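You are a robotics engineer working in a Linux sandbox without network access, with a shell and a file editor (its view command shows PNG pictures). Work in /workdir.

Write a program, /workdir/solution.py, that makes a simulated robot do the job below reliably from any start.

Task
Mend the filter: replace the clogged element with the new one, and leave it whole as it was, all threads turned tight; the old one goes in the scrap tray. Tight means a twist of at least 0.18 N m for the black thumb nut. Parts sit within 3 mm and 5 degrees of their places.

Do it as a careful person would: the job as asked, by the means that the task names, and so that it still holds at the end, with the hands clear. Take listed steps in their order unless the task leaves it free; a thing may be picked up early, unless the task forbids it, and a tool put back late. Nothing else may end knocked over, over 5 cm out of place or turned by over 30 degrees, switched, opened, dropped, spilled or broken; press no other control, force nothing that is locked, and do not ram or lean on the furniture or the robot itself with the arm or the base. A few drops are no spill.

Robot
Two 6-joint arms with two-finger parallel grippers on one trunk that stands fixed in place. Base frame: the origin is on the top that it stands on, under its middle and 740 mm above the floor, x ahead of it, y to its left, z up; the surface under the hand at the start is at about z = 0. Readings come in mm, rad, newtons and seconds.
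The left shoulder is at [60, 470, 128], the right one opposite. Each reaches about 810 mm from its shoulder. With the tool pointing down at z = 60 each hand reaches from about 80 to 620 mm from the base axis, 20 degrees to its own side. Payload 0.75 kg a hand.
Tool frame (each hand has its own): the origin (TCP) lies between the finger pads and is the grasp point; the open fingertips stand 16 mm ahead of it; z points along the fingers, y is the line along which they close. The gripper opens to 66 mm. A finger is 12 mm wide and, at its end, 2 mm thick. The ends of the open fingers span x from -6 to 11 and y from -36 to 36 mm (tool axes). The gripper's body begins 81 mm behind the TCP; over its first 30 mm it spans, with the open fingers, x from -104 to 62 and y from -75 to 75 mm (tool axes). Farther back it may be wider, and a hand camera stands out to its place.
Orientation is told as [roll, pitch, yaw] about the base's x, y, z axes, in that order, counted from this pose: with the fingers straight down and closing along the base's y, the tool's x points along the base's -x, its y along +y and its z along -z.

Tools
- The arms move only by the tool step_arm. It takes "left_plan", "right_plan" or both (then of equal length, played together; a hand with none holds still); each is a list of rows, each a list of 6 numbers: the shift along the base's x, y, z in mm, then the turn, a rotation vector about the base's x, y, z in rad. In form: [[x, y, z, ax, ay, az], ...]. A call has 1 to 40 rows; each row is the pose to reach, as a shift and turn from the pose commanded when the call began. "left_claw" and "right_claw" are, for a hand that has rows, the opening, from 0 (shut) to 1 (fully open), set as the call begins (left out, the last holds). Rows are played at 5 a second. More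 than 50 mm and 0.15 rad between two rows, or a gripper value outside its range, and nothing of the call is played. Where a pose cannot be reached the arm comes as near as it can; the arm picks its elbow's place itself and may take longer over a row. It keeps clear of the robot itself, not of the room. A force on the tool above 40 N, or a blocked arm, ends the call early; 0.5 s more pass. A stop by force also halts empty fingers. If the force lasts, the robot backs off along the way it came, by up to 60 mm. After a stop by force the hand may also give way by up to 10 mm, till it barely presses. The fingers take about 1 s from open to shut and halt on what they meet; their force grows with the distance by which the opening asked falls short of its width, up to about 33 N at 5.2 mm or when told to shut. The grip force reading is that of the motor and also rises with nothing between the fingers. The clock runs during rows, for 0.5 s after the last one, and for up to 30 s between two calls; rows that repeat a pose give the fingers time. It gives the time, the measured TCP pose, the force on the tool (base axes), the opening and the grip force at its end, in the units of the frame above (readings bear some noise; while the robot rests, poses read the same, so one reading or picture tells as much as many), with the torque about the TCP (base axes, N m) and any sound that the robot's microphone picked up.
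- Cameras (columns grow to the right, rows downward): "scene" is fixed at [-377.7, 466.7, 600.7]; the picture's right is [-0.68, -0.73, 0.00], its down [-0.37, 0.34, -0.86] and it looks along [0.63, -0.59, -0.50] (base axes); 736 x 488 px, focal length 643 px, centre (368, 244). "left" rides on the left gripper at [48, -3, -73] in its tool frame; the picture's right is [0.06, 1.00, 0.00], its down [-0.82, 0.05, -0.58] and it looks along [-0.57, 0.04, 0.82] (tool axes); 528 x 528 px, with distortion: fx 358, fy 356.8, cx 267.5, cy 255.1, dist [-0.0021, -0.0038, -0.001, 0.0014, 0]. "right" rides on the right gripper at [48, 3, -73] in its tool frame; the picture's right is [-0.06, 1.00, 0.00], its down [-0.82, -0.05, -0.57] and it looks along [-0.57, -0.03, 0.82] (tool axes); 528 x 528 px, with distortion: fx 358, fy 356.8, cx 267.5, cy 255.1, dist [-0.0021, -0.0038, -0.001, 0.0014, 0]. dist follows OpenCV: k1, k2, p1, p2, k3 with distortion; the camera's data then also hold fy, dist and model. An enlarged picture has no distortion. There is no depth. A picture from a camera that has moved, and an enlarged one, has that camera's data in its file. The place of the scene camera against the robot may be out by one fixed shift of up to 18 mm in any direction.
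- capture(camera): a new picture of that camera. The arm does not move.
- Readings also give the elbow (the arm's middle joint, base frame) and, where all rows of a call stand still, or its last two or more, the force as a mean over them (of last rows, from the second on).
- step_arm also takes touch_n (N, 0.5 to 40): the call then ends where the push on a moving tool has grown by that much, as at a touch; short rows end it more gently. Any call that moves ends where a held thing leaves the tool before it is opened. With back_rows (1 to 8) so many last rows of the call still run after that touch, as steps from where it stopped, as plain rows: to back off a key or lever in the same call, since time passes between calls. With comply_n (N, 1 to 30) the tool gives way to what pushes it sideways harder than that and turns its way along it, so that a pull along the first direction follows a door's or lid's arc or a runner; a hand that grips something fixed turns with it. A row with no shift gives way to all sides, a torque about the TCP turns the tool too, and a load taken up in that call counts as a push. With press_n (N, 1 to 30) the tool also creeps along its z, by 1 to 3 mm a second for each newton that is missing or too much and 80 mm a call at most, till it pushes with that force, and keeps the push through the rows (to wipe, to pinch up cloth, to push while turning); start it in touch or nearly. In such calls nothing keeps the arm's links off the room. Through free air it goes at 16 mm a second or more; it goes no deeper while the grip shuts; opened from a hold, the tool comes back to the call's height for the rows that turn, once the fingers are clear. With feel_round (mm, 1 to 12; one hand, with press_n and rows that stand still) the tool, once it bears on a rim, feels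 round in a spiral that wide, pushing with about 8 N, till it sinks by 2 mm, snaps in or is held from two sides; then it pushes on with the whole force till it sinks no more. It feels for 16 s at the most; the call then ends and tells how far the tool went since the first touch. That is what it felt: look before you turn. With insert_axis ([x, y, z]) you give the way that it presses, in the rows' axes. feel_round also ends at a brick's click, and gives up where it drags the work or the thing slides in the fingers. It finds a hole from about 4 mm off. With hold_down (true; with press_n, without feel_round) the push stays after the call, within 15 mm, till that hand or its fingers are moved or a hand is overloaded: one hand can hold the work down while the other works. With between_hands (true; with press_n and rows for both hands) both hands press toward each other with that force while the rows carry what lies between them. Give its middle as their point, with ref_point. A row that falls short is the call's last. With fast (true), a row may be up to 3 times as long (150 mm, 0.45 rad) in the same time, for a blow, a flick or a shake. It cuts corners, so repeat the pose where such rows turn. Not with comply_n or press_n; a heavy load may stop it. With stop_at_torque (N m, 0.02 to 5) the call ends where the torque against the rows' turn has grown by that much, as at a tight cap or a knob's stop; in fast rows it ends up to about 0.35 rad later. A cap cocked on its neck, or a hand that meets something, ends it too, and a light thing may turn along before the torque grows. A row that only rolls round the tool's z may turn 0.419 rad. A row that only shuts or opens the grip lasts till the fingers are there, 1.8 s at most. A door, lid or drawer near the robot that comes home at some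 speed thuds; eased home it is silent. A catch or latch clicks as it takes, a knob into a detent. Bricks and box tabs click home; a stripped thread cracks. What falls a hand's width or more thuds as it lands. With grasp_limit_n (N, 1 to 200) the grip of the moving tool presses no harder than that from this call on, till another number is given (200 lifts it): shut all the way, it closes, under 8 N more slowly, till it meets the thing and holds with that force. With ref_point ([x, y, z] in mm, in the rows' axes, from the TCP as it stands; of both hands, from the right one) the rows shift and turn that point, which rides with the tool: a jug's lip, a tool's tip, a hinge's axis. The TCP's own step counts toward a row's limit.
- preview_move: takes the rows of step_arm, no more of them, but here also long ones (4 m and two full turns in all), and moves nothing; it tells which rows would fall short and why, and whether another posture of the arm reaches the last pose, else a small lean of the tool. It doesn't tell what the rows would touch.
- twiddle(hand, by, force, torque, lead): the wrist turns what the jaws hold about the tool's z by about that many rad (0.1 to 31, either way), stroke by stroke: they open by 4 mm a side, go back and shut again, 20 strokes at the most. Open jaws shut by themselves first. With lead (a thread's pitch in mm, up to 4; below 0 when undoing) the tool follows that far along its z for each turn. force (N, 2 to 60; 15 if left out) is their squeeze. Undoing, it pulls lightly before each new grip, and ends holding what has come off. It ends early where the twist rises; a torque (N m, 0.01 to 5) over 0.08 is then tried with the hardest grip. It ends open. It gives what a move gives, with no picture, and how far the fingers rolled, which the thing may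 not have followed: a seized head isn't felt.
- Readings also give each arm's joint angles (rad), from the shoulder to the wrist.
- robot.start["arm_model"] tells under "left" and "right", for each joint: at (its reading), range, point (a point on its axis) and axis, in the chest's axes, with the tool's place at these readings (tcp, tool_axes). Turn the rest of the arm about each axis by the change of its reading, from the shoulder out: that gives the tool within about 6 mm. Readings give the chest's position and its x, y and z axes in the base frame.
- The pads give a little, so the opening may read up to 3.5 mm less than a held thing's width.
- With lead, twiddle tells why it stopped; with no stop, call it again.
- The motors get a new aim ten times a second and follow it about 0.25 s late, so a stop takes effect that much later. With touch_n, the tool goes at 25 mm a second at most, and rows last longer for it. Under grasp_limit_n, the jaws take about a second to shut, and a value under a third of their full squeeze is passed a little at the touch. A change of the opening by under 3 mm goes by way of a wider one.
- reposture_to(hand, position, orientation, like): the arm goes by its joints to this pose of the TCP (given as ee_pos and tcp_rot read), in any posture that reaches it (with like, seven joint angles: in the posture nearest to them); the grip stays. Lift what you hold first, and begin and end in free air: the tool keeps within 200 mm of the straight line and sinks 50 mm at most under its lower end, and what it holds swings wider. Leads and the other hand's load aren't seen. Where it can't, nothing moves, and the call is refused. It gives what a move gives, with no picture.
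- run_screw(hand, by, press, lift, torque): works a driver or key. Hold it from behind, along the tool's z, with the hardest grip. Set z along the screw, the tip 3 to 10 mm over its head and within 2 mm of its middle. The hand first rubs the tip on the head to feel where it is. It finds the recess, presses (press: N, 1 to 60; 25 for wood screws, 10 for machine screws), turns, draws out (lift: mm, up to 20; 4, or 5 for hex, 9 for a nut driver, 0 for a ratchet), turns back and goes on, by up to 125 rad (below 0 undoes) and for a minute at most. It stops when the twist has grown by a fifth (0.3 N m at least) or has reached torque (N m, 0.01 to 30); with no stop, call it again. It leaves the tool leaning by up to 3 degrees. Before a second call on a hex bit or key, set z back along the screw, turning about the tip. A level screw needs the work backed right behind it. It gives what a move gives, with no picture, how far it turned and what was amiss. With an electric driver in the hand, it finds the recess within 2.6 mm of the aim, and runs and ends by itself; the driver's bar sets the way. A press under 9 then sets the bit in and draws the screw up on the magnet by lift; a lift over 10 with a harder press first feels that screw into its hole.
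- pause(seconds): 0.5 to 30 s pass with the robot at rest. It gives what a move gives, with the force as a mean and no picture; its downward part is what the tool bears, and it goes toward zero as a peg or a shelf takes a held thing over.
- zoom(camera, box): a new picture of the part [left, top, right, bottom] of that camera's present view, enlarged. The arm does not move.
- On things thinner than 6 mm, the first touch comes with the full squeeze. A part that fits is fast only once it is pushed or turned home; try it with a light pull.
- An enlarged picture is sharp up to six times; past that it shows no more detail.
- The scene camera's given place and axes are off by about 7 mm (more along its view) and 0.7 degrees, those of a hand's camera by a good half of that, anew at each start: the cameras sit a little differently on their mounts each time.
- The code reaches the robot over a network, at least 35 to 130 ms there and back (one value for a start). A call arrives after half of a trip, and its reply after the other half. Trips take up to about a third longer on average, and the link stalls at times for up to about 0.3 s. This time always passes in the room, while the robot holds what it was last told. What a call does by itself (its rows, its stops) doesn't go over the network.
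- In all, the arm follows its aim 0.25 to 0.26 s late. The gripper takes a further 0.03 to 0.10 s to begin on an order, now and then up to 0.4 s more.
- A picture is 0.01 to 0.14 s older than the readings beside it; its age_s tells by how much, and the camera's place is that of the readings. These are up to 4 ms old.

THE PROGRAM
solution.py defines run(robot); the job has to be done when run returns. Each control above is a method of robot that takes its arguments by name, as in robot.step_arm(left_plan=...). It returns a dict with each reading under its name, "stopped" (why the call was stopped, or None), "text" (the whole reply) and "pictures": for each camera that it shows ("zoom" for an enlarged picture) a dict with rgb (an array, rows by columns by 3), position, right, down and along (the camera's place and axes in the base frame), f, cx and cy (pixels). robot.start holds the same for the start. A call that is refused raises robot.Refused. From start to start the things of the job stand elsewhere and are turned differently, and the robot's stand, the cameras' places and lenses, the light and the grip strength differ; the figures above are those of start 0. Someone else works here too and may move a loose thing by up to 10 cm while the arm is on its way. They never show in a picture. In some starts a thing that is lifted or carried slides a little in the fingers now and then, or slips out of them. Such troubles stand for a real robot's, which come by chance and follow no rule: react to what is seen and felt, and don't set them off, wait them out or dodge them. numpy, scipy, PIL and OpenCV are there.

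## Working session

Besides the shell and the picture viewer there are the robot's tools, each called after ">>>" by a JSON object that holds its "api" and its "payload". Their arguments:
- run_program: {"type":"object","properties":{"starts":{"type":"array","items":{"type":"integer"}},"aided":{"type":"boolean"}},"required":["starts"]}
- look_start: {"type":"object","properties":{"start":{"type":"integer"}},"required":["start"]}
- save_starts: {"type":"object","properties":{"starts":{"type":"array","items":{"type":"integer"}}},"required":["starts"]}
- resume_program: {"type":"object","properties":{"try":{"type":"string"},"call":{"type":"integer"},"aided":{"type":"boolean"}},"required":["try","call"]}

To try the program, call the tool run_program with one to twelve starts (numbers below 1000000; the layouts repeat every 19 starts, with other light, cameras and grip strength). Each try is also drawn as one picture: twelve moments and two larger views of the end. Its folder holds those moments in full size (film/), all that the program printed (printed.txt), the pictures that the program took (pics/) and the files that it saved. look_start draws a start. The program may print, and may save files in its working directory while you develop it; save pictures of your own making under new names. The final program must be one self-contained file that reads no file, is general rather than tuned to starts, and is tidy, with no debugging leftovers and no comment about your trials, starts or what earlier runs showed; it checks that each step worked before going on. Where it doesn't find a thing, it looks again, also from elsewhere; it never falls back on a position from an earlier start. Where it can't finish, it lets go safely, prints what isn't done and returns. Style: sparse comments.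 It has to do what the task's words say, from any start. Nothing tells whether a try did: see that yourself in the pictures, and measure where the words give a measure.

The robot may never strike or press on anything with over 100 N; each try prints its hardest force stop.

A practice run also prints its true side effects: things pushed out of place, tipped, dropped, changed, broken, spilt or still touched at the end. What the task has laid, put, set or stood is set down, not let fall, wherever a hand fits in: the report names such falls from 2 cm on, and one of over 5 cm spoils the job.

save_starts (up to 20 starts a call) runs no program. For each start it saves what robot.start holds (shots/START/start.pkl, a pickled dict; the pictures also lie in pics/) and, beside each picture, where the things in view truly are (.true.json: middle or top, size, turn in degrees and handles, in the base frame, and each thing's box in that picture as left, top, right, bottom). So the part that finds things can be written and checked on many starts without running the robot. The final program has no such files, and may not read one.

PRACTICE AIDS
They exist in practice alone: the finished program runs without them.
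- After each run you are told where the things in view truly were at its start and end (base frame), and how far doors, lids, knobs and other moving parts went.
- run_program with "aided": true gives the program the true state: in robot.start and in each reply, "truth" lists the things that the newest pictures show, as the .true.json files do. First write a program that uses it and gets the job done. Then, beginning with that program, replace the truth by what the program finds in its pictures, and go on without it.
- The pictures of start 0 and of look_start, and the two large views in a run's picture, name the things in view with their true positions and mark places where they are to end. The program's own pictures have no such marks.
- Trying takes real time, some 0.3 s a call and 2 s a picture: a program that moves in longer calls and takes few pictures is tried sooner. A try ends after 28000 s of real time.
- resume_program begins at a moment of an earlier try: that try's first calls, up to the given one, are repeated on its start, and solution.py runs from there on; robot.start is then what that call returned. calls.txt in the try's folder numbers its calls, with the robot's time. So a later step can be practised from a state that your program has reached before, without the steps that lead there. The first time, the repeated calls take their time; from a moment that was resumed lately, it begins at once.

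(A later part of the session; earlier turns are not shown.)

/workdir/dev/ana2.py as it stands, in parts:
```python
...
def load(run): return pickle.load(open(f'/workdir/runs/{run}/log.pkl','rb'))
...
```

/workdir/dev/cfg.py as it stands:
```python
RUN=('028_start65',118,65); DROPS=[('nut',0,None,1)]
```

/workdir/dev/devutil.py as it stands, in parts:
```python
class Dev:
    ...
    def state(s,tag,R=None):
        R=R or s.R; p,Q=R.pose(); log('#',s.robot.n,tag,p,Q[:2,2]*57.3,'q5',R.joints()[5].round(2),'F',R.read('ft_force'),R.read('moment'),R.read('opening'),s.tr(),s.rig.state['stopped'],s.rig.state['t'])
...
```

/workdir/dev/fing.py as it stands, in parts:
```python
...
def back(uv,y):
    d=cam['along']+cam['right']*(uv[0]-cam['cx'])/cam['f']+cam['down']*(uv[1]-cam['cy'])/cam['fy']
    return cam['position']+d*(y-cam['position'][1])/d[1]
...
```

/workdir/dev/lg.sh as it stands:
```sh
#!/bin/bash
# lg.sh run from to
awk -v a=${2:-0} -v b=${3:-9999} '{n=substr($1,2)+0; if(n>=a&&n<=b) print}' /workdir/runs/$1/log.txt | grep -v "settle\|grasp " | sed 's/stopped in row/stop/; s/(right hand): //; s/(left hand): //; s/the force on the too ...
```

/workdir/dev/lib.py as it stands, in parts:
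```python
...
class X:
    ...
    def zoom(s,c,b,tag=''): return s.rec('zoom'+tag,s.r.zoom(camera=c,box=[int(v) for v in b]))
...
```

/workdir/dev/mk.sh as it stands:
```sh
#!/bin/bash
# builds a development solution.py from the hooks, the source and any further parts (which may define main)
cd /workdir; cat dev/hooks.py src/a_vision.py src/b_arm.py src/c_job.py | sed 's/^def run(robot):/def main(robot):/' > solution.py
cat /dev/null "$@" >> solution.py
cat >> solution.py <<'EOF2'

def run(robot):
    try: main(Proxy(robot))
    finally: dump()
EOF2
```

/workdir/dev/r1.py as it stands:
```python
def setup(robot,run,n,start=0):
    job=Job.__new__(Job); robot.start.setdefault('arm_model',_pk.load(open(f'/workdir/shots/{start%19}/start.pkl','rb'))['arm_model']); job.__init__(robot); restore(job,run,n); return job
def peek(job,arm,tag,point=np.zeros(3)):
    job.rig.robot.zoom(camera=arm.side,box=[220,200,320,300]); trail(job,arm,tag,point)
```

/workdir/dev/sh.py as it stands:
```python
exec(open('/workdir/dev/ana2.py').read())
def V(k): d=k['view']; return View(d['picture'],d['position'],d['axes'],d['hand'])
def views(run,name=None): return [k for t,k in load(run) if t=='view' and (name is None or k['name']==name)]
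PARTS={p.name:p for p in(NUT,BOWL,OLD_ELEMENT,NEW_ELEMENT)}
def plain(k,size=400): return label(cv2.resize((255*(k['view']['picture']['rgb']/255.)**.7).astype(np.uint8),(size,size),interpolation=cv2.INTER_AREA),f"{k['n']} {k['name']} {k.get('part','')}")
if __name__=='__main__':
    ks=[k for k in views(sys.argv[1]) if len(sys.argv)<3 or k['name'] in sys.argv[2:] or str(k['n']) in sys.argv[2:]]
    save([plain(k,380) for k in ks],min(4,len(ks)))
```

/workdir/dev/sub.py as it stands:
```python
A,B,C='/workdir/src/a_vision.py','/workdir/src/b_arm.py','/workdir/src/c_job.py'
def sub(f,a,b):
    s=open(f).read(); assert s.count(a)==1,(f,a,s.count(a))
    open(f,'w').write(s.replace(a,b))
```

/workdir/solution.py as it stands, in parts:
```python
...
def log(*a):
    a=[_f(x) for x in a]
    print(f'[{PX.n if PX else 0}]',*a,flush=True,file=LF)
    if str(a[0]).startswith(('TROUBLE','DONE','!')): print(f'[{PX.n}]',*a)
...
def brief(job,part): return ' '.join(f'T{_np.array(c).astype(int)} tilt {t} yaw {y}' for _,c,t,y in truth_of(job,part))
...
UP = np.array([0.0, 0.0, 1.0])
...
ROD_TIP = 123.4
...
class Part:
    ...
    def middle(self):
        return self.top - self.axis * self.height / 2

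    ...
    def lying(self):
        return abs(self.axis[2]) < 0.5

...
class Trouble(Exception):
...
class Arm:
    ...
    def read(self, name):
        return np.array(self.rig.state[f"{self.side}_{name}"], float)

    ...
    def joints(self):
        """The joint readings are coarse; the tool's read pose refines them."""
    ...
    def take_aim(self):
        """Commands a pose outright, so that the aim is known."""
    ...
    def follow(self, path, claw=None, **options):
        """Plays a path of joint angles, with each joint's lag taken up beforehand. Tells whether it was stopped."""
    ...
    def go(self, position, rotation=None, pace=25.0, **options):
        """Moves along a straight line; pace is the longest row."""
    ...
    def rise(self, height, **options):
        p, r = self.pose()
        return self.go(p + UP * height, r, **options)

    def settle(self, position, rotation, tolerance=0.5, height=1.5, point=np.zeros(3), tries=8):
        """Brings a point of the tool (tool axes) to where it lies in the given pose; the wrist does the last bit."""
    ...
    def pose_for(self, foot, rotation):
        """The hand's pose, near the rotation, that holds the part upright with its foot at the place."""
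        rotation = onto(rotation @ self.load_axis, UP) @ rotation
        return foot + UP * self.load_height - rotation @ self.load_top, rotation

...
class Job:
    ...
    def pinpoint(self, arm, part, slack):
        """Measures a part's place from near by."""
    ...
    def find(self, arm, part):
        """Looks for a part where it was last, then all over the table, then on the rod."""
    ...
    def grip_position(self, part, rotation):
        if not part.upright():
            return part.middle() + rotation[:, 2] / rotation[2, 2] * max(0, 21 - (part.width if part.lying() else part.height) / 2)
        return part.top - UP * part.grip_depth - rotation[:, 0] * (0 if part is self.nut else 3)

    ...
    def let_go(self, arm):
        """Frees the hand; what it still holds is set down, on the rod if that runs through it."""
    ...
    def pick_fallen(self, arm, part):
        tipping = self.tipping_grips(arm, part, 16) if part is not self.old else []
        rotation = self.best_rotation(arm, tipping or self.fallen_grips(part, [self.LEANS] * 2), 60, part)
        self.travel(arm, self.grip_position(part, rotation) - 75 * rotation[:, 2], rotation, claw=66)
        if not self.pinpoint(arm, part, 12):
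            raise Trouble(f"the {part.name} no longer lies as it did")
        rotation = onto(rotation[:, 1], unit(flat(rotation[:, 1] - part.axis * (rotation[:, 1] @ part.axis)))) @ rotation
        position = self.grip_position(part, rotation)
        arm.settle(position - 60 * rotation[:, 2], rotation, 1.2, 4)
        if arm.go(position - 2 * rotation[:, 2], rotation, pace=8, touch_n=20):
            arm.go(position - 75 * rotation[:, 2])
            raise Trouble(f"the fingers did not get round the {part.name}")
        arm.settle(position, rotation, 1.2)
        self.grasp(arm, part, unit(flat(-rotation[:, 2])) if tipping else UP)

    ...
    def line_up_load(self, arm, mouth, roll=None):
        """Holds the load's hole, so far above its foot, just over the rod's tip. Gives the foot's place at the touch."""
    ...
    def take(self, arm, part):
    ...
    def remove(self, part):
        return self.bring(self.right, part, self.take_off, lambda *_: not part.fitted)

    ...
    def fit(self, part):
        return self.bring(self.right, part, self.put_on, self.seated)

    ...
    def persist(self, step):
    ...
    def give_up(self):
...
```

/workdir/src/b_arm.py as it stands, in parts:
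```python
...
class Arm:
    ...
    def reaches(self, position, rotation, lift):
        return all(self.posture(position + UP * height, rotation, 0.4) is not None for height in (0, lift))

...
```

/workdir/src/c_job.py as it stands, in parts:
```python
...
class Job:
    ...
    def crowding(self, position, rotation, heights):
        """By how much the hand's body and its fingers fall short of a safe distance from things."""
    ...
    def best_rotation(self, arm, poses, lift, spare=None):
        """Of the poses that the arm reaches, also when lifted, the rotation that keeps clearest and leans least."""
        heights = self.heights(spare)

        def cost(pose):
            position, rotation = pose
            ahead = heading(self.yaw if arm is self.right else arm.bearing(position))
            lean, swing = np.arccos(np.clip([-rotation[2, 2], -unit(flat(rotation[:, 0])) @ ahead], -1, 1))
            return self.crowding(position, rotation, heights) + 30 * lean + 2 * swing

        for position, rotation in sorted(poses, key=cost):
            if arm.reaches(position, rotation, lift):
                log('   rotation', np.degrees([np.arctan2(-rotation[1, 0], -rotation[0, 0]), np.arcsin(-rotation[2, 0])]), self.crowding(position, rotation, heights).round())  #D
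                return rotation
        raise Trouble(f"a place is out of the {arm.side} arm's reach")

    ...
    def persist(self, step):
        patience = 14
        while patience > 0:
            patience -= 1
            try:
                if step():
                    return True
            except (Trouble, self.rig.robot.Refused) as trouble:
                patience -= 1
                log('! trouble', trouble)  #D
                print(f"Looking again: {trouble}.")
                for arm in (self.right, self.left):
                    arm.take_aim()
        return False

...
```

View /workdir/pics/m.png

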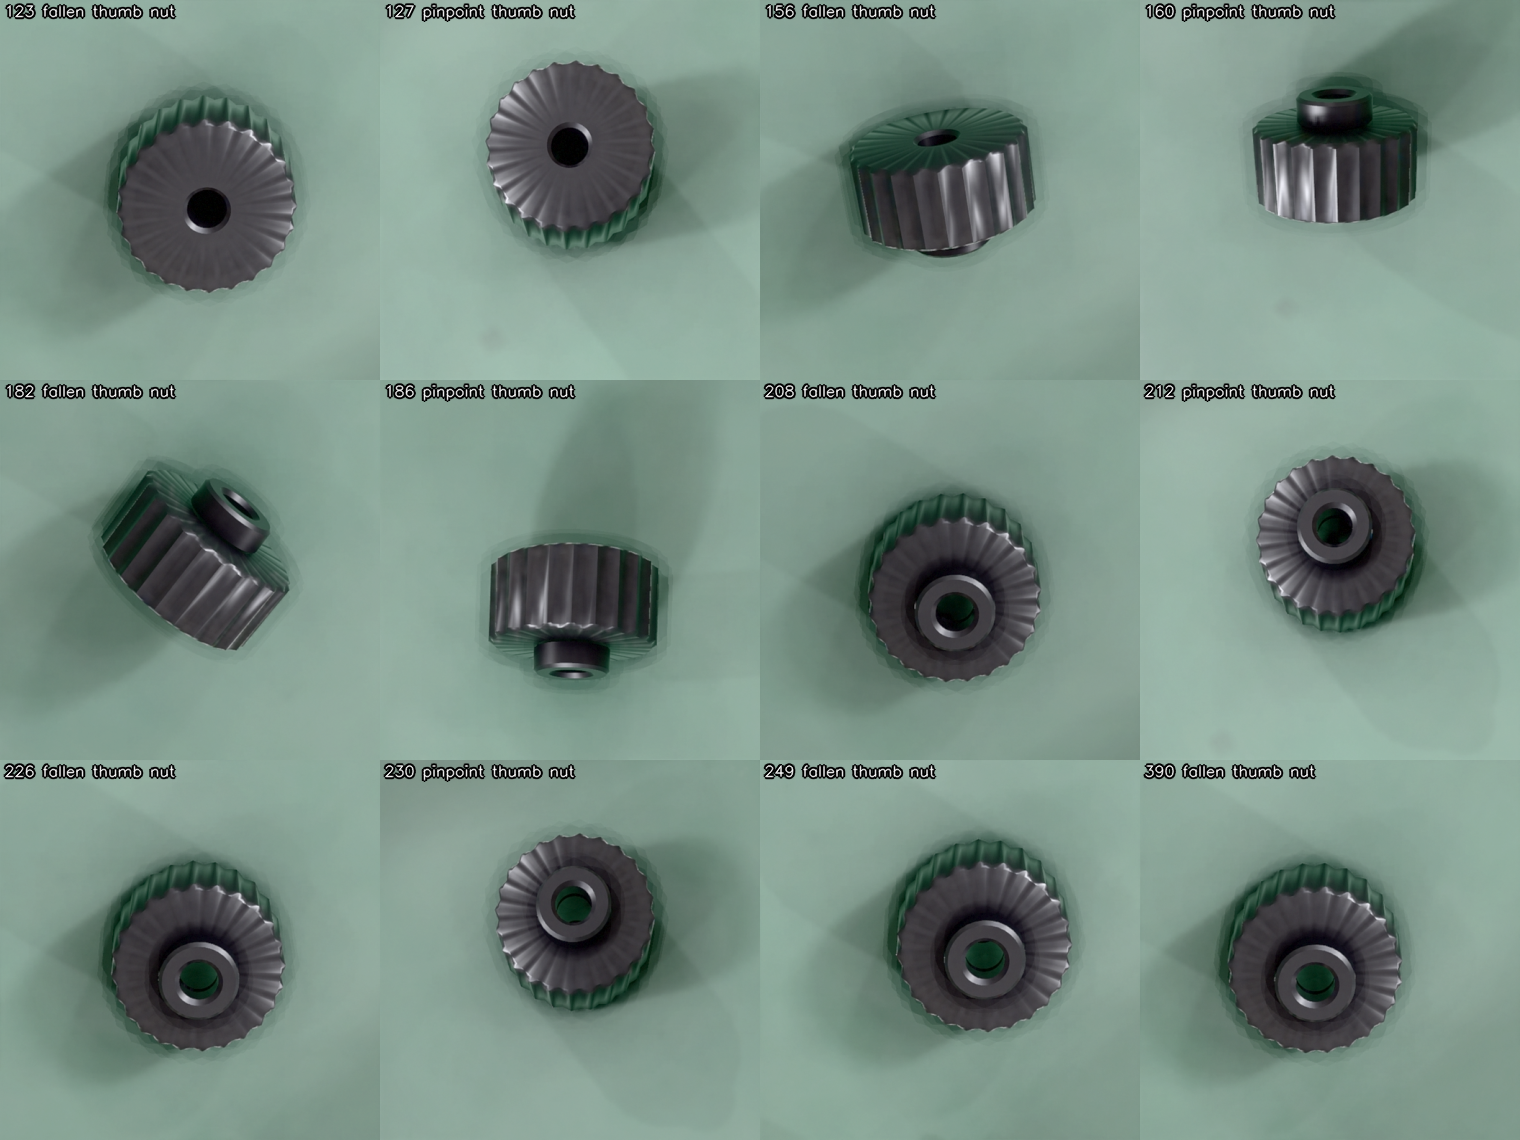

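```bash
cd /workdir; python3 - <<'E'
exec(open('/workdir/dev/sub.py').read())
sub(C,'''        if arm.go(position - 2 * rotation[:, 2], rotation, pace=8, touch_n=20):
            arm.go(position - 75 * rotation[:, 2])
            raise Trouble(f"the fingers did not get round the {part.name}")
        arm.settle(position, rotation, 1.2)
''','''        if arm.go(position - 6 * rotation[:, 2], rotation, pace=8, touch_n=20):
            arm.go(position - 75 * rotation[:, 2])
            raise Trouble(f"the fingers did not get round the {part.name}")
        self.pinpoint(arm, part, 8)
        if arm.go(self.grip_position(part, rotation), rotation, pace=3, touch_n=10):
            arm.rise(3)
''')
sub(C,'''            return part.middle() + rotation[:, 2] / rotation[2, 2] * max(0, 21 - (part.width if part.lying() else part.height) / 2)
''','''            shortfall = max(0, 18 - (part.width if part.lying() else part.height) / 2)
            return part.middle() + rotation[:, 2] / rotation[2, 2] * shortfall
''')
E
cat > dev/cfg2.py <<'E'
def main(robot):
    job=setup(robot,'028_start65',118,65); PX.n=201
    for a in(job.left,job.right): a.load_height=None
    job.right.take_aim(); job.nut.fell=True; job.nut.top=np.array([115,-100,19.])
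    ok=job.persist(lambda: job.remove(job.nut)); log('! result',ok,brief(job,job.nut),'t',job.rig.state['t'])
E
dev/mk.sh dev/r1.py dev/cfg2.py; sed -i 's/patience = 14/patience = 8/' solution.py; head -5 runs/042_start65/calls.txt; grep -n "^ *\(83\|201\)\b" runs/042_start65/calls.txt; tail -2 runs/042_start65/calls.txt
```

```text
1 0.8 s reposture_to
2 3.8 s step_arm
3 3.8 s capture
4 5.4 s step_arm
5 5.4 s capture
83:83 153.9 s step_arm
201:201 413.2 s step_arm
400 845.6 s reposture_to
401 846.4 s reposture_to
```

>>> {"api": "resume_program", "payload": {"try": "042_start65", "call": 201, "aided": true}}

```text
start 65: the program ran to its end; ended at 566 s after 66 calls; force stops 0; side effects: none; picture: runs/043_start65/film.png
truly, at the start (base frame, mm): element middle [230.0, -185.0, 28.0], turned -32.0 degrees; clear filter bowl middle [205.0, -10.0, 80.0], turned -90.0 degrees; black thumb nut middle [205.0, -10.0, 126.0], turned -90.0 degrees; clogged element middle [205.0, -10.0, 79.0], turned -90.0 degrees; scrap tray top [274.0, 211.0, 4.0], turned -77.0 degrees; scrap tray middle [274.0, 211.0, 18.0], turned -77.0 degrees; filter leaflet middle [493.0, 46.0, 133.0], turned -90.0 degrees
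truly, at the end (base frame, mm): element middle [230.0, -185.0, 28.0], turned -32.0 degrees; clear filter bowl middle [324.0, -227.0, 36.0], turned -90.0 degrees; black thumb nut middle [115.0, -126.0, 10.0], turned -133.0 degrees; clogged element middle [205.0, -10.0, 79.0], turned -90.0 degrees; scrap tray top [274.0, 211.0, 4.0], turned -77.0 degrees; scrap tray middle [274.0, 211.0, 18.0], turned -77.0 degrees; filter leaflet middle [500.0, 63.0, 133.0], turned -88.0 degrees
[209] !  make out thumb nut [115.6 -99.0 22.3] [0.2 -0.1 -10.0] 0.60 0.45 
[239] !  make out thumb nut [409.3 -325.4 24.5] [5.0 8.7 0.2] 0.78 0.32 T[ 397 -336   15] tilt 90 yaw -30.0
[267] !  make out thumb nut [111.3 -105.5 19.1] [0.1 0.1 10.0] 0.54 0.34 T[ 115 -126   10] tilt 0 yaw -133.0
[267] ! result True T[ 115 -126   10] tilt 0 yaw -133.0 t 565.50
```

```bash
cd /workdir; dev/lg.sh 043_start65 201 270 | grep -v lumps; python3 - <<'E'
import pickle,numpy as np
exec(open('dev/ana2.py').read())
for t,k in load('043_start65'):
    if 'res' in k and 222<=k['n']<=258:
        r=k['res']; print(k['n'],t,r.get('t'),r.get('right_ee_pos'),r.get('right_tcp_rot'),r.get('right_ft_force'),[ (x['centre']) for x in r.get('truth',[]) if 'leaflet' in x['name']])
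E
```

```text
[209] ! make out thumb nut [115.6 -99.0 22.3] [0.2 -0.1 -10.0] 0.60 0.45 
[209] rotation [-119.6 -34.4] 0.00
[213] pinpoint thumb nut [119.5 -95.1 14.5] 0.78 
[217] pinpoint thumb nut [123.1 -90.7 7.6] 0.77 
[220] spot [110.0 -95.0 0.0] 60.00 6.00
[220] spot [145.0 -125.0 0.0] 62.00 0.00
[220] spot [295.0 -105.0 0.0] 60.00 11.00
[220] spot [110.0 -145.0 0.0] 76.00 0.00
[220] spot [335.0 -110.0 0.0] 60.00 4.00
[220] spot [325.0 -70.0 0.0] 62.00 0.00
[220] spot [135.0 -180.0 0.0] 60.00 0.00
[220] spot [395.0 -295.0 0.0] 60.00 19.00
[220] spot [415.0 -330.0 0.0] 100.00 0.00
[220] rotation [60.3 56.0] 0.00
[226] >> step_arm {'touch_n': 8} -> stop 6 touch
[228] >> step_arm {'touch_n': 8} -> stop 5 touch
[229] down [1.5 -1.3 8.8] T[ 395 -333 16] tilt 93 yaw 138.0
[239] ! make out thumb nut [409.3 -325.4 24.5] [5.0 8.7 0.2] 0.78 0.32 T[ 397 -336 15] tilt 90 yaw -30.0
[239] rotation [60.3 -34.4] 4.00
[242] pinpoint thumb nut [409.8 -315.6 19.5] 0.81 T[ 397 -336 15] tilt 90 yaw -30.0
[246] pinpoint thumb nut [412.3 -316.5 16.3] 0.88 T[ 397 -336 15] tilt 90 yaw -30.0
[249] spot [110.0 -95.0 0.0] 60.00 6.00
[249] rotation [45.4 55.8] 0.00
[255] >> step_arm {'touch_n': 8} -> stop 6 touch
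[257] >> step_arm {'touch_n': 8} -> stop 4 touch
[258] down [1.2 1.0 11.1] T[ 118 -120 15] tilt 5 yaw -134.0
[267] ! make out thumb nut [111.3 -105.5 19.1] [0.1 0.1 10.0] 0.54 0.34 T[ 115 -126 10] tilt 0 yaw -133.0
[267] ! result True T[ 115 -126 10] tilt 0 yaw -133.0 t 565.50
222 step_arm 468.5 [366.2, -323.4, 142.7] [-0.279, -0.867, 1.457] [-4.4, -1.0, 0.1] [[493.0, 46.0, 133.0]]
223 step_arm 470.7 [390.4, -339.7, 146.0] [-0.035, -0.908, 1.075] [-4.7, -0.9, -0.5] [[493.0, 46.0, 133.0]]
224 step_arm 472.1 [385.8, -339.3, 90.0] [-0.036, -0.894, 1.098] [0.2, 0.6, 4.1] [[493.0, 46.0, 133.0]]
225 step_arm 476.1 [376.6, -338.8, 18.0] [0.0, -0.888, 1.082] [0.7, 0.7, 3.5] [[493.0, 46.0, 133.0]]
226 step_arm 478.0 [376.8, -338.5, 14.7] [0.005, -0.897, 1.08] [1.3, -1.8, -0.6] [[493.0, 46.0, 133.0]]
227 reposture_to 478.8 [376.8, -338.4, 14.8] [0.0, -0.897, 1.087] [0.4, -0.4, -2.0] [[493.0, 46.0, 133.0]]
228 step_arm 480.3 [377.6, -338.2, 14.6] [0.007, -0.902, 1.079] [2.1, -0.3, -1.6] [[493.0, 46.0, 133.0]]
229 reposture_to 481.1 [378.1, -338.2, 14.9] [-0.002, -0.903, 1.089] [1.9, 0.1, -1.9] [[493.0, 46.0, 133.0]]
230 step_arm 482.5 [376.9, -338.2, 14.2] [0.012, -0.897, 1.08] [-1.5, -0.8, -1.8] [[493.0, 46.0, 133.0]]
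231 step_arm 483.9 [380.4, -341.0, 43.7] [-0.014, -0.897, 1.087] [-0.5, 0.1, -5.1] [[493.0, 46.0, 133.0]]
232 step_arm 485.3 [380.9, -340.8, 44.2] [-0.016, -0.897, 1.087] [0.9, 0.2, -3.7] [[493.0, 46.0, 133.0]]
233 step_arm 487.3 [388.3, -340.6, 143.3] [-0.058, -0.915, 1.101] [0.5, 1.7, -5.6] [[493.0, 46.0, 133.0]]
234 step_arm 495.9 [373.8, -347.1, 224.6] [0.117, -0.089, 0.373] [-5.2, -2.6, -4.7] [[493.0, 46.0, 133.0]]
235 step_arm 499.5 [369.8, -347.2, 242.2] [-0.044, -0.033, 0.203] [-5.2, -2.3, -4.1] [[493.0, 46.0, 133.0]]
236 capture None None None None [[493.0, 46.0, 133.0]]
237 step_arm 501.2 [363.7, -341.0, 173.4] [-0.042, -0.037, 0.222] [0.2, -1.3, 3.7] [[493.0, 46.0, 133.0]]
238 capture None None None None [[493.0, 46.0, 133.0]]
239 zoom None None None None [[493.0, 46.0, 133.0]]
240 step_arm 509.3 [429.5, -293.0, 161.1] [-0.059, 0.602, 1.056] [-8.0, -6.0, -2.5] [[495.0, 51.0, 133.0]]
241 step_arm 510.9 [427.0, -292.8, 86.7] [-0.052, 0.607, 1.082] [1.3, 1.1, 3.3] [[500.0, 63.0, 133.0]]
242 zoom None None None None [[500.0, 63.0, 133.0]]
243 step_arm 512.3 [416.2, -298.4, 66.7] [-0.031, 0.609, 1.107] [8.5, 7.3, -1.9] [[500.0, 63.0, 133.0]]
244 step_arm 513.3 [416.2, -299.2, 69.7] [-0.044, 0.6, 1.096] [5.5, 3.7, -3.1] [[500.0, 63.0, 133.0]]
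245 step_arm 516.4 [400.6, -325.9, 29.1] [-0.044, 0.593, 1.103] [7.4, 5.7, -2.2] [[500.0, 63.0, 133.0]]
246 zoom None None None None [[500.0, 63.0, 133.0]]
247 step_arm 518.6 [400.9, -331.2, 22.5] [-0.044, 0.59, 1.105] [1.2, 1.1, 3.6] [[500.0, 63.0, 133.0]]
248 step_arm 520.4 [400.8, -331.8, 20.8] [-0.042, 0.595, 1.107] [0.4, 0.9, 1.3] [[500.0, 63.0, 133.0]]
249 step_arm 521.8 [399.8, -332.7, 42.4] [-0.04, 0.602, 1.106] [0.6, 1.3, -4.2] [[500.0, 63.0, 133.0]]
250 step_arm 524.2 [401.3, -333.1, 162.9] [-0.054, 0.609, 1.085] [1.6, 0.1, -4.9] [[500.0, 63.0, 133.0]]
251 step_arm 532.8 [225.4, -200.3, 161.9] [-0.593, -0.372, 1.044] [0.0, 6.5, 1.0] [[500.0, 63.0, 133.0]]
252 step_arm 539.6 [97.1, -111.5, 156.1] [-0.035, -0.969, 0.923] [-0.8, 1.4, 2.4] [[500.0, 63.0, 133.0]]
253 step_arm 541.0 [96.0, -116.7, 89.5] [-0.033, -0.943, 0.925] [-0.6, -0.2, 3.2] [[500.0, 63.0, 133.0]]
254 step_arm 545.0 [97.6, -120.2, 15.0] [-0.047, -0.909, 0.925] [-1.8, 1.0, 2.5] [[500.0, 63.0, 133.0]]
255 step_arm 546.8 [97.7, -120.2, 14.2] [-0.045, -0.918, 0.92] [1.6, 1.9, -0.9] [[500.0, 63.0, 133.0]]
256 reposture_to 547.6 [97.7, -120.3, 14.2] [-0.043, -0.918, 0.918] [-0.5, -1.2, -2.1] [[500.0, 63.0, 133.0]]
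257 step_arm 548.9 [97.6, -119.9, 14.1] [-0.042, -0.918, 0.916] [0.3, -0.5, 0.0] [[500.0, 63.0, 133.0]]
258 reposture_to 549.7 [97.7, -119.9, 14.1] [-0.042, -0.918, 0.915] [-0.2, 0.1, -2.4] [[500.0, 63.0, 133.0]]
```

View /workdir/runs/043_start65/film.png

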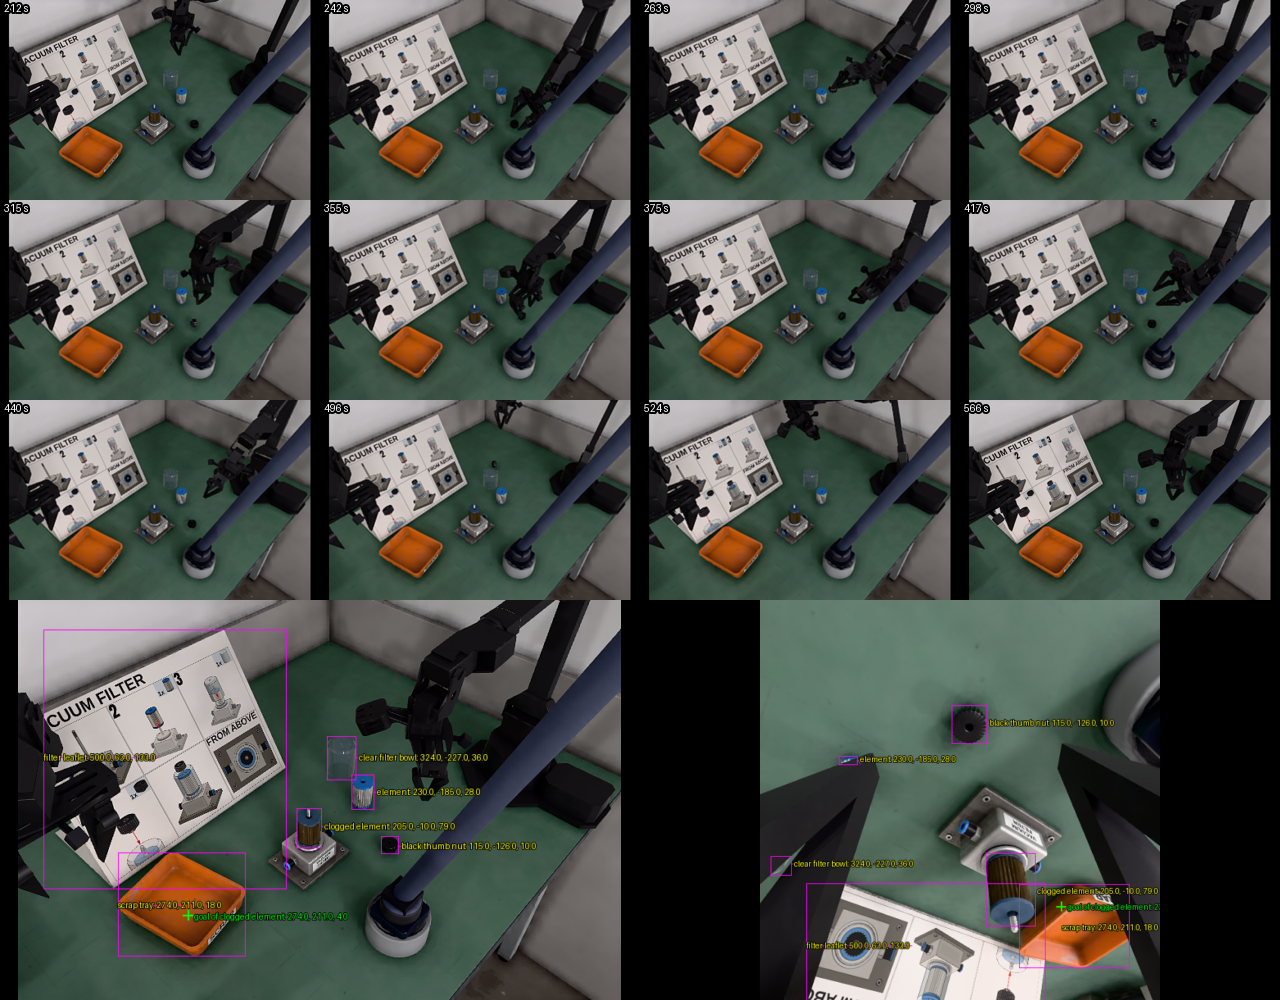

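```bash
cd /workdir; python3 - <<'E'
exec(open('/workdir/dev/sub.py').read())
sub(C,'''        heights = self.heights(spare)
        return [pose for pose in poses if self.crowding(*pose, heights) < leeway and arm.reaches(*pose, 90)]
''','''        """Those poses that the hand reaches and has room in, also when drawn back."""
        heights = self.heights(spare)
        return [(p, r) for p, r in poses
                if all(self.crowding(p - back * r[:, 2], r, heights) < leeway for back in (0, 75)) and arm.reaches(p, r, 90)]
''')
E
grep -H "held thing left" runs/0[2-4]*/log.txt | cut -c1-120; grep -H "slid" runs/0[23]*/log.txt | cut -c1-120 | tail -30; ls -d runs/02[2-8]* runs/037* | wc -l
```

```text
runs/020_start0/log.txt:[26] >> step_arm {'right_claw': 0.696969696969697} -> stopped in row 3 (right hand): the held th
runs/024_start14/log.txt:[33] >> step_arm {} -> stopped in row 5 (right hand): the held thing left the tool; the command
runs/026_start21/log.txt:[30] >> step_arm {} -> stopped in row 1 (right hand): the held thing left the tool; the command
runs/026_start30/log.txt:[28] >> step_arm {} -> stopped in row 5 (right hand): the held thing left the tool; the command
runs/027_start62/log.txt:[30] >> step_arm {} -> stopped in row 5 (right hand): the held thing left the tool; the command
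runs/027_start76/log.txt:[29] >> step_arm {} -> stopped in row 5 (right hand): the held thing left the tool; the command
runs/028_start121/log.txt:[113] >> step_arm {} -> stopped in row 4 (right hand): the held thing left the tool; the comma
runs/038_start64/log.txt:[250] >> step_arm {'touch_n': 15} -> stopped in row 3 (right hand): the held thing left the too
runs/025_start3/log.txt:[201] ! slid bowl [-0.89 -0.18  5.24] [-0.93 -0.06]
runs/026_start27/log.txt:[217] ! slid bowl [0.4 -0.4 5.1] [0.7 -0.2]
runs/026_start33/log.txt:[215] ! slid bowl [-0.9 0.1 5.8] [-0.8 0.3]
runs/026_start36/log.txt:[111] ! slid bowl [-1.4 -0.4 7.4] [-2.1 -0.2]
runs/028_start122/log.txt:[204] ! slid bowl [-0.5 0.1 4.2] [-0.9 0.4]
runs/028_start123/log.txt:[108] ! slid bowl [0.5 -0.4 5.4] [1.1 -0.3]
runs/028_start123/log.txt:[205] ! slid bowl [0.0 -0.4 4.8] [-0.6 -0.4]
runs/028_start74/log.txt:[111] ! slid bowl [-0.1 -0.4 15.3] [0.1 -0.7]
runs/028_start74/log.txt:[180] ! slid new element [-0.6 -0.4 4.6] [-0.9 -0.4]
runs/028_start74/log.txt:[212] ! slid bowl [-1.0 -0.4 5.1] [-1.2 -0.3]
71
```

```bash
cd /workdir; grep "=== stage" runs/037_start200/log.txt; cat > dev/slip.py <<'E'
def slip(job,arm):
    o=float(arm.read('opening'))
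    job.rig.step(**{arm.side+'_plan':[[0]*6]*2,arm.side+'_claw':min(1,(o+7)/66)})
    job.rig.step(**{arm.side+'_plan':[[0]*6]*6,arm.side+'_claw':0.})
    job.rig.robot.zoom(camera='scene',box=[100,50,700,448]); log('! slipped',arm.load.name,brief(job,arm.load))
    arm.follow([arm.joints()])
def main(robot):
    run,n,start=RUN
    job=setup(robot,run,n,start)
    for name,foot,off in SLIPS:
        part=getattr(job,name); arm=job.right
        def step():
            job.let_go(arm); job.find(arm,part); job.take(arm,part)
            _,r=job.line_up_load(arm,part.height-3 if part is job.bowl and foot<0 else 0)
            arm.settle(*arm.pose_for(job.centre+UP*(ROD_TIP+foot)+off,r),.6,2)
            try: slip(job,arm)
            except Trouble as e: log('!',e); arm.take_aim()
            return True
        job.persist(step)
        ok=job.persist(job.fasten if part is job.nut else lambda: job.fit(part)); log('! result',ok,part.name,brief(job,part),'t',job.rig.state['t'])
        if not ok: job.give_up(); break
E
n=$(grep "stage fit the new" runs/037_start200/log.txt | sed 's/^\[\([0-9]*\)\].*/\1/'); echo "RUN=('037_start200',$n,200); SLIPS=[('bowl',-58,[3,2,0]),('bowl',22,[-3,3,0]),('bowl',22,[10,-12,0])]" > dev/cfg.py; dev/mk.sh dev/r1.py dev/slip.py dev/cfg.py; sed -i 's/patience = 14/patience = 6/' solution.py; cat dev/cfg.py
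```

```text
[22] === stage find the filter
[91] === stage take the thumb nut off
[117] === stage take the bowl off
[127] === stage find the scrap tray
[159] === stage put the clogged element in the scrap tray
[190] === stage fit the new element
[222] === stage fit the bowl
[302] === stage turn the thumb nut tight
RUN=('037_start200',190,200); SLIPS=[('bowl',-58,[3,2,0]),('bowl',22,[-3,3,0]),('bowl',22,[10,-12,0])]
```

>>> {"api": "resume_program", "payload": {"try": "037_start200", "call": 190, "aided": true}}

```text
start 200: the program ran to its end; ended at 767 s after 221 calls; force stops 0; side effects: none; picture: runs/044_start200/film.png
truly, at the start (base frame, mm): element middle [88.0, -216.0, 28.0], turned -130.0 degrees; clear filter bowl middle [205.0, -10.0, 80.0], turned -90.0 degrees; black thumb nut middle [205.0, -10.0, 126.0], turned -90.0 degrees; clogged element middle [205.0, -10.0, 79.0], turned -90.0 degrees; scrap tray top [92.0, 180.0, 4.0], turned -79.0 degrees; filter leaflet middle [472.0, -160.0, 133.0], turned -82.0 degrees; scrap tray middle [92.0, 180.0, 18.0], turned -79.0 degrees
truly, at the end (base frame, mm): element middle [204.0, -11.0, 79.0], turned -161.0 degrees; clear filter bowl middle [204.0, -10.0, 92.0], turned -90.0 degrees; black thumb nut middle [267.0, -137.0, 10.0], turned -150.0 degrees; clogged element middle [96.0, 182.0, 32.0], turned -75.0 degrees; scrap tray top [92.0, 181.0, 4.0], turned -79.0 degrees; filter leaflet middle [472.0, -160.0, 133.0], turned -82.0 degrees; scrap tray middle [92.0, 181.0, 18.0], turned -79.0 degrees
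 -10  92] tilt 10 yaw -90.0
[291] !  make out bowl [199.8 -57.8 29.3] [-10.0 0.4 0.1] 0.24 0.22 T[204 -10  92] tilt 10 yaw -90.0
[295] !  make out bowl [25.1 -6.9 16.0] [10.0 -0.2 -0.5] 0.30 0.19 T[204 -10  92] tilt 10 yaw -90.0
[299] !  make out bowl [410.1 -347.8 38.9] [0.4 -10.0 0.2] 0.23 0.14 T[204 -10  92] tilt 10 yaw -90.0
[304] !  make out bowl [395.6 -82.3 37.3] [-9.9 -1.4 -0.3] 0.08 0.04 T[204 -10  92] tilt 10 yaw -90.0
[307] !  make out bowl [408.7 -290.7 31.9] [0.9 -10.0 0.2] 0.09 0.07 T[204 -10  92] tilt 10 yaw -90.0
[312] !  make out bowl [416.2 -216.4 23.8] [-9.9 -0.9 0.5] 0.07  T[204 -10  92] tilt 10 yaw -90.0
[317] !  make out bowl   T[204 -10  92] tilt 10 yaw -90.0
[319] ! trouble the right arm was stopped on its way
Looking again: the right arm was stopped on its way.
[326] ! searching bowl T[204 -10  92] tilt 10 yaw -90.0
[349] !  make out bowl [199.0 -55.8 31.4] [-10.0 0.4 -0.6] 0.31 0.28 T[204 -10  92] tilt 10 yaw -90.0
[352] !  make out bowl [243.8 -4.6 16.1] [10.0 -0.9 0.0] 0.21 0.09 T[204 -10  92] tilt 10 yaw -90.0
[357] !  make out bowl [199.9 -4.0 36.5] [-10.0 0.4 -0.4] 0.17 0.15 T[204 -10  92] tilt 10 yaw -90.0
[360] !  make out bowl [246.9 14.5 23.0] [6.1 -7.9 -0.0] 0.04 0.02 T[204 -10  92] tilt 10 yaw -90.0
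[363] !  make out bowl [404.8 -166.8 36.7] [-9.9 -1.5 0.0] 0.06 0.06 T[204 -10  92] tilt 10 yaw -90.0
[368] !  make out bowl [238.2 -7.8 62.9] [0.1 -0.1 -10.0] 0.22 0.18 T[204 -10  92] tilt 10 yaw -90.0
[371] !  make out bowl [198.7 -54.1 35.8] [-10.0 0.4 -0.2] 0.23 0.15 T[204 -10  92] tilt 10 yaw -90.0
[374] !  make out bowl [395.7 -138.9 50.5] [-9.6 -1.0 -2.5] 0.28  T[204 -10  92] tilt 10 yaw -90.0
[379] !  make out bowl [199.3 -58.4 29.6] [-10.0 0.4 -0.0] 0.24 0.21 T[204 -10  92] tilt 10 yaw -90.0
[383] !  make out bowl [24.4 -7.9 18.0] [10.0 -0.2 -0.4] 0.32 0.28 T[204 -10  92] tilt 10 yaw -90.0
[387] !  make out bowl [411.0 -347.8 37.7] [0.4 -10.0 0.2] 0.22 0.13 T[204 -10  92] tilt 10 yaw -90.0
[392] !  make out bowl [385.3 -80.6 36.7] [-1.1 9.9 0.0] 0.08 0.06 T[204 -10  92] tilt 10 yaw -90.0
[395] !  make out bowl [407.5 -290.2 33.3] [-1.1 9.9 0.0] 0.07 0.06 T[204 -10  92] tilt 10 yaw -90.0
[400] !  make out bowl [416.7 -217.2 22.6] [-10.0 -0.9 0.3] 0.07 0.02 T[204 -10  92] tilt 10 yaw -90.0
[405] !  make out bowl   T[204 -10  92] tilt 10 yaw -90.0
[407] ! trouble the right arm was stopped on its way
Looking again: the right arm was stopped on its way.
[409] ! result False bowl T[204 -10  92] tilt 10 yaw -90.0 t 760.60
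```

```bash
cd /workdir; dev/lg.sh 044_start200 190 262 | grep -v lumps | cut -c1-200; echo; dev/lg.sh 044_start200 312 320 | grep -v lumps; grep -h "out of reach" runs/044_start200/log.txt | cut -c1-250; python3 - <<'E'
import pickle,numpy as np
exec(open('dev/ana2.py').read())
for t,k in load('044_start200'):
    if 'res' in k and 314<=k['n']<=320:
        r=k['res']; print(k['n'],t,r.get('t'),r.get('right_ee_pos'),r.get('right_tcp_rot'),r.get('right_joint angles'),r.get('right_ft_force'))
E
python3 dev/sh.py 044_start200 pinpoint load
```

```text
[192] spy bowl [112.8 -123.8 65.8] 0.77 0.68 0.00 T[ 104 -110 36] tilt 0 yaw -90.0
[192] rotation [-1.8 -0.0] 0.00
[195] pinpoint bowl [110.0 -124.7 68.9] 0.80 T[ 104 -110 36] tilt 0 yaw -90.0
[198] pinpoint bowl [109.7 -125.6 70.4] 0.84 T[ 104 -110 36] tilt 0 yaw -90.0
[206] filter 4 [0.2 0.6 0.1] [0.1 -0.0 0.1] 0.16
[207] load bowl [2.8 -0.3 -17.9] [0.1 -0.2] 0.82 T[205 -11 182] tilt 0 yaw -90.0
[209] aimed [-0.1 -0.0 131.5] tilt [-0.3 -0.4] q5 1.28 F [0.0 -0.8 1.0] -0.24 0.01 0.00 56.2 T[206 -8 98] tilt 0 yaw -90.0 t 378.60
[214] ! slipped bowl T[205 -8 92] tilt 9 yaw -90.0
[216] >> step_arm {'touch_n': 12} -> stop 3 touch
[219] rotation [-1.8 -0.0] 0.00
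[221] filter 4 [-0.4 -0.5 -0.1] [-0.0 0.1 -0.0] 0.04
[222] pinpoint bowl [2.2 3.5 125.6] 0.53 T[204 -10 92] tilt 10 yaw -90.0
[224] ! searching bowl T[204 -10 92] tilt 10 yaw -90.0
[230] spy bowl [32.0 -29.9 74.2] 0.68 0.35 7.00 T[204 -10 92] tilt 10 yaw -90.0
[231] >> step_arm {} -> None right hand out of reach, approached as far as the arm can: row 13 (row 13: the arm would meet the robot's body; short by 3.0 mm and 0.017 rad
[232] ! trouble the right arm was stopped on its way
[234] rotation [-1.8 -0.0] 0.00
[237] filter 4 [0.3 -0.2 0.1] [-0.0 -0.0 -0.1] 0.07
[238] pinpoint bowl [3.7 4.2 123.1] 0.56 T[204 -10 92] tilt 10 yaw -90.0
[240] ! searching bowl T[204 -10 92] tilt 10 yaw -90.0
[261] ! make out bowl [198.9 -55.7 31.6] [-10.0 0.4 -0.6] 0.30 0.27 T[204 -10 92] tilt 10 yaw -90.0

[312] ! make out bowl [416.2 -216.4 23.8] [-9.9 -0.9 0.5] 0.07 T[204 -10 92] tilt 10 yaw -90.0
[317] ! make out bowl T[204 -10 92] tilt 10 yaw -90.0
[318] >> step_arm {} -> None right hand out of reach, approached as far as the arm can: row 4 (row 4: the arm would meet the robot's body; short by 6.0 mm and 0.0 rad)
[319] ! trouble the right arm was stopped on its way
[231] >> step_arm {} -> None right hand out of reach, approached as far as the arm can: row 13 (row 13: the arm would meet the robot's body; short by 3.0 mm and 0.017 rad)
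[318] >> step_arm {} -> None right hand out of reach, approached as far as the arm can: row 4 (row 4: the arm would meet the robot's body; short by 6.0 mm and 0.0 rad)
[406] >> step_arm {} -> None right hand out of reach, approached as far as the arm can: row 4 (row 4: the arm would meet the robot's body; short by 7.0 mm and 0.0 rad)
314 capture None None None None None
315 step_arm 579.5 [27.2, -142.0, 186.5] [-0.042, 0.004, 0.812] [1.684, -0.065, 0.0, 1.787, -0.023, 1.454, 0.874] [0.1, -0.8, 3.2]
316 capture None None None None None
317 zoom None None None None None
318 step_arm 582.3 [3.9, -84.1, 183.9] [-0.042, 0.002, 0.826] [1.726, 0.133, 0.0, 1.553, -0.024, 1.491, 0.902] [2.5, -9.7, -1.6]
319 reposture_to 583.1 [4.1, -84.3, 184.1] [-0.044, 0.003, 0.827] [1.726, 0.134, 0.0, 1.55, -0.024, 1.496, 0.901] [-0.9, 4.1, 2.7]
320 reposture_to 583.8 [4.1, -84.4, 184.1] [-0.044, 0.003, 0.827] [1.726, 0.134, 0.0, 1.55, -0.024, 1.496, 0.901] [0.8, -0.6, -1.4]
```

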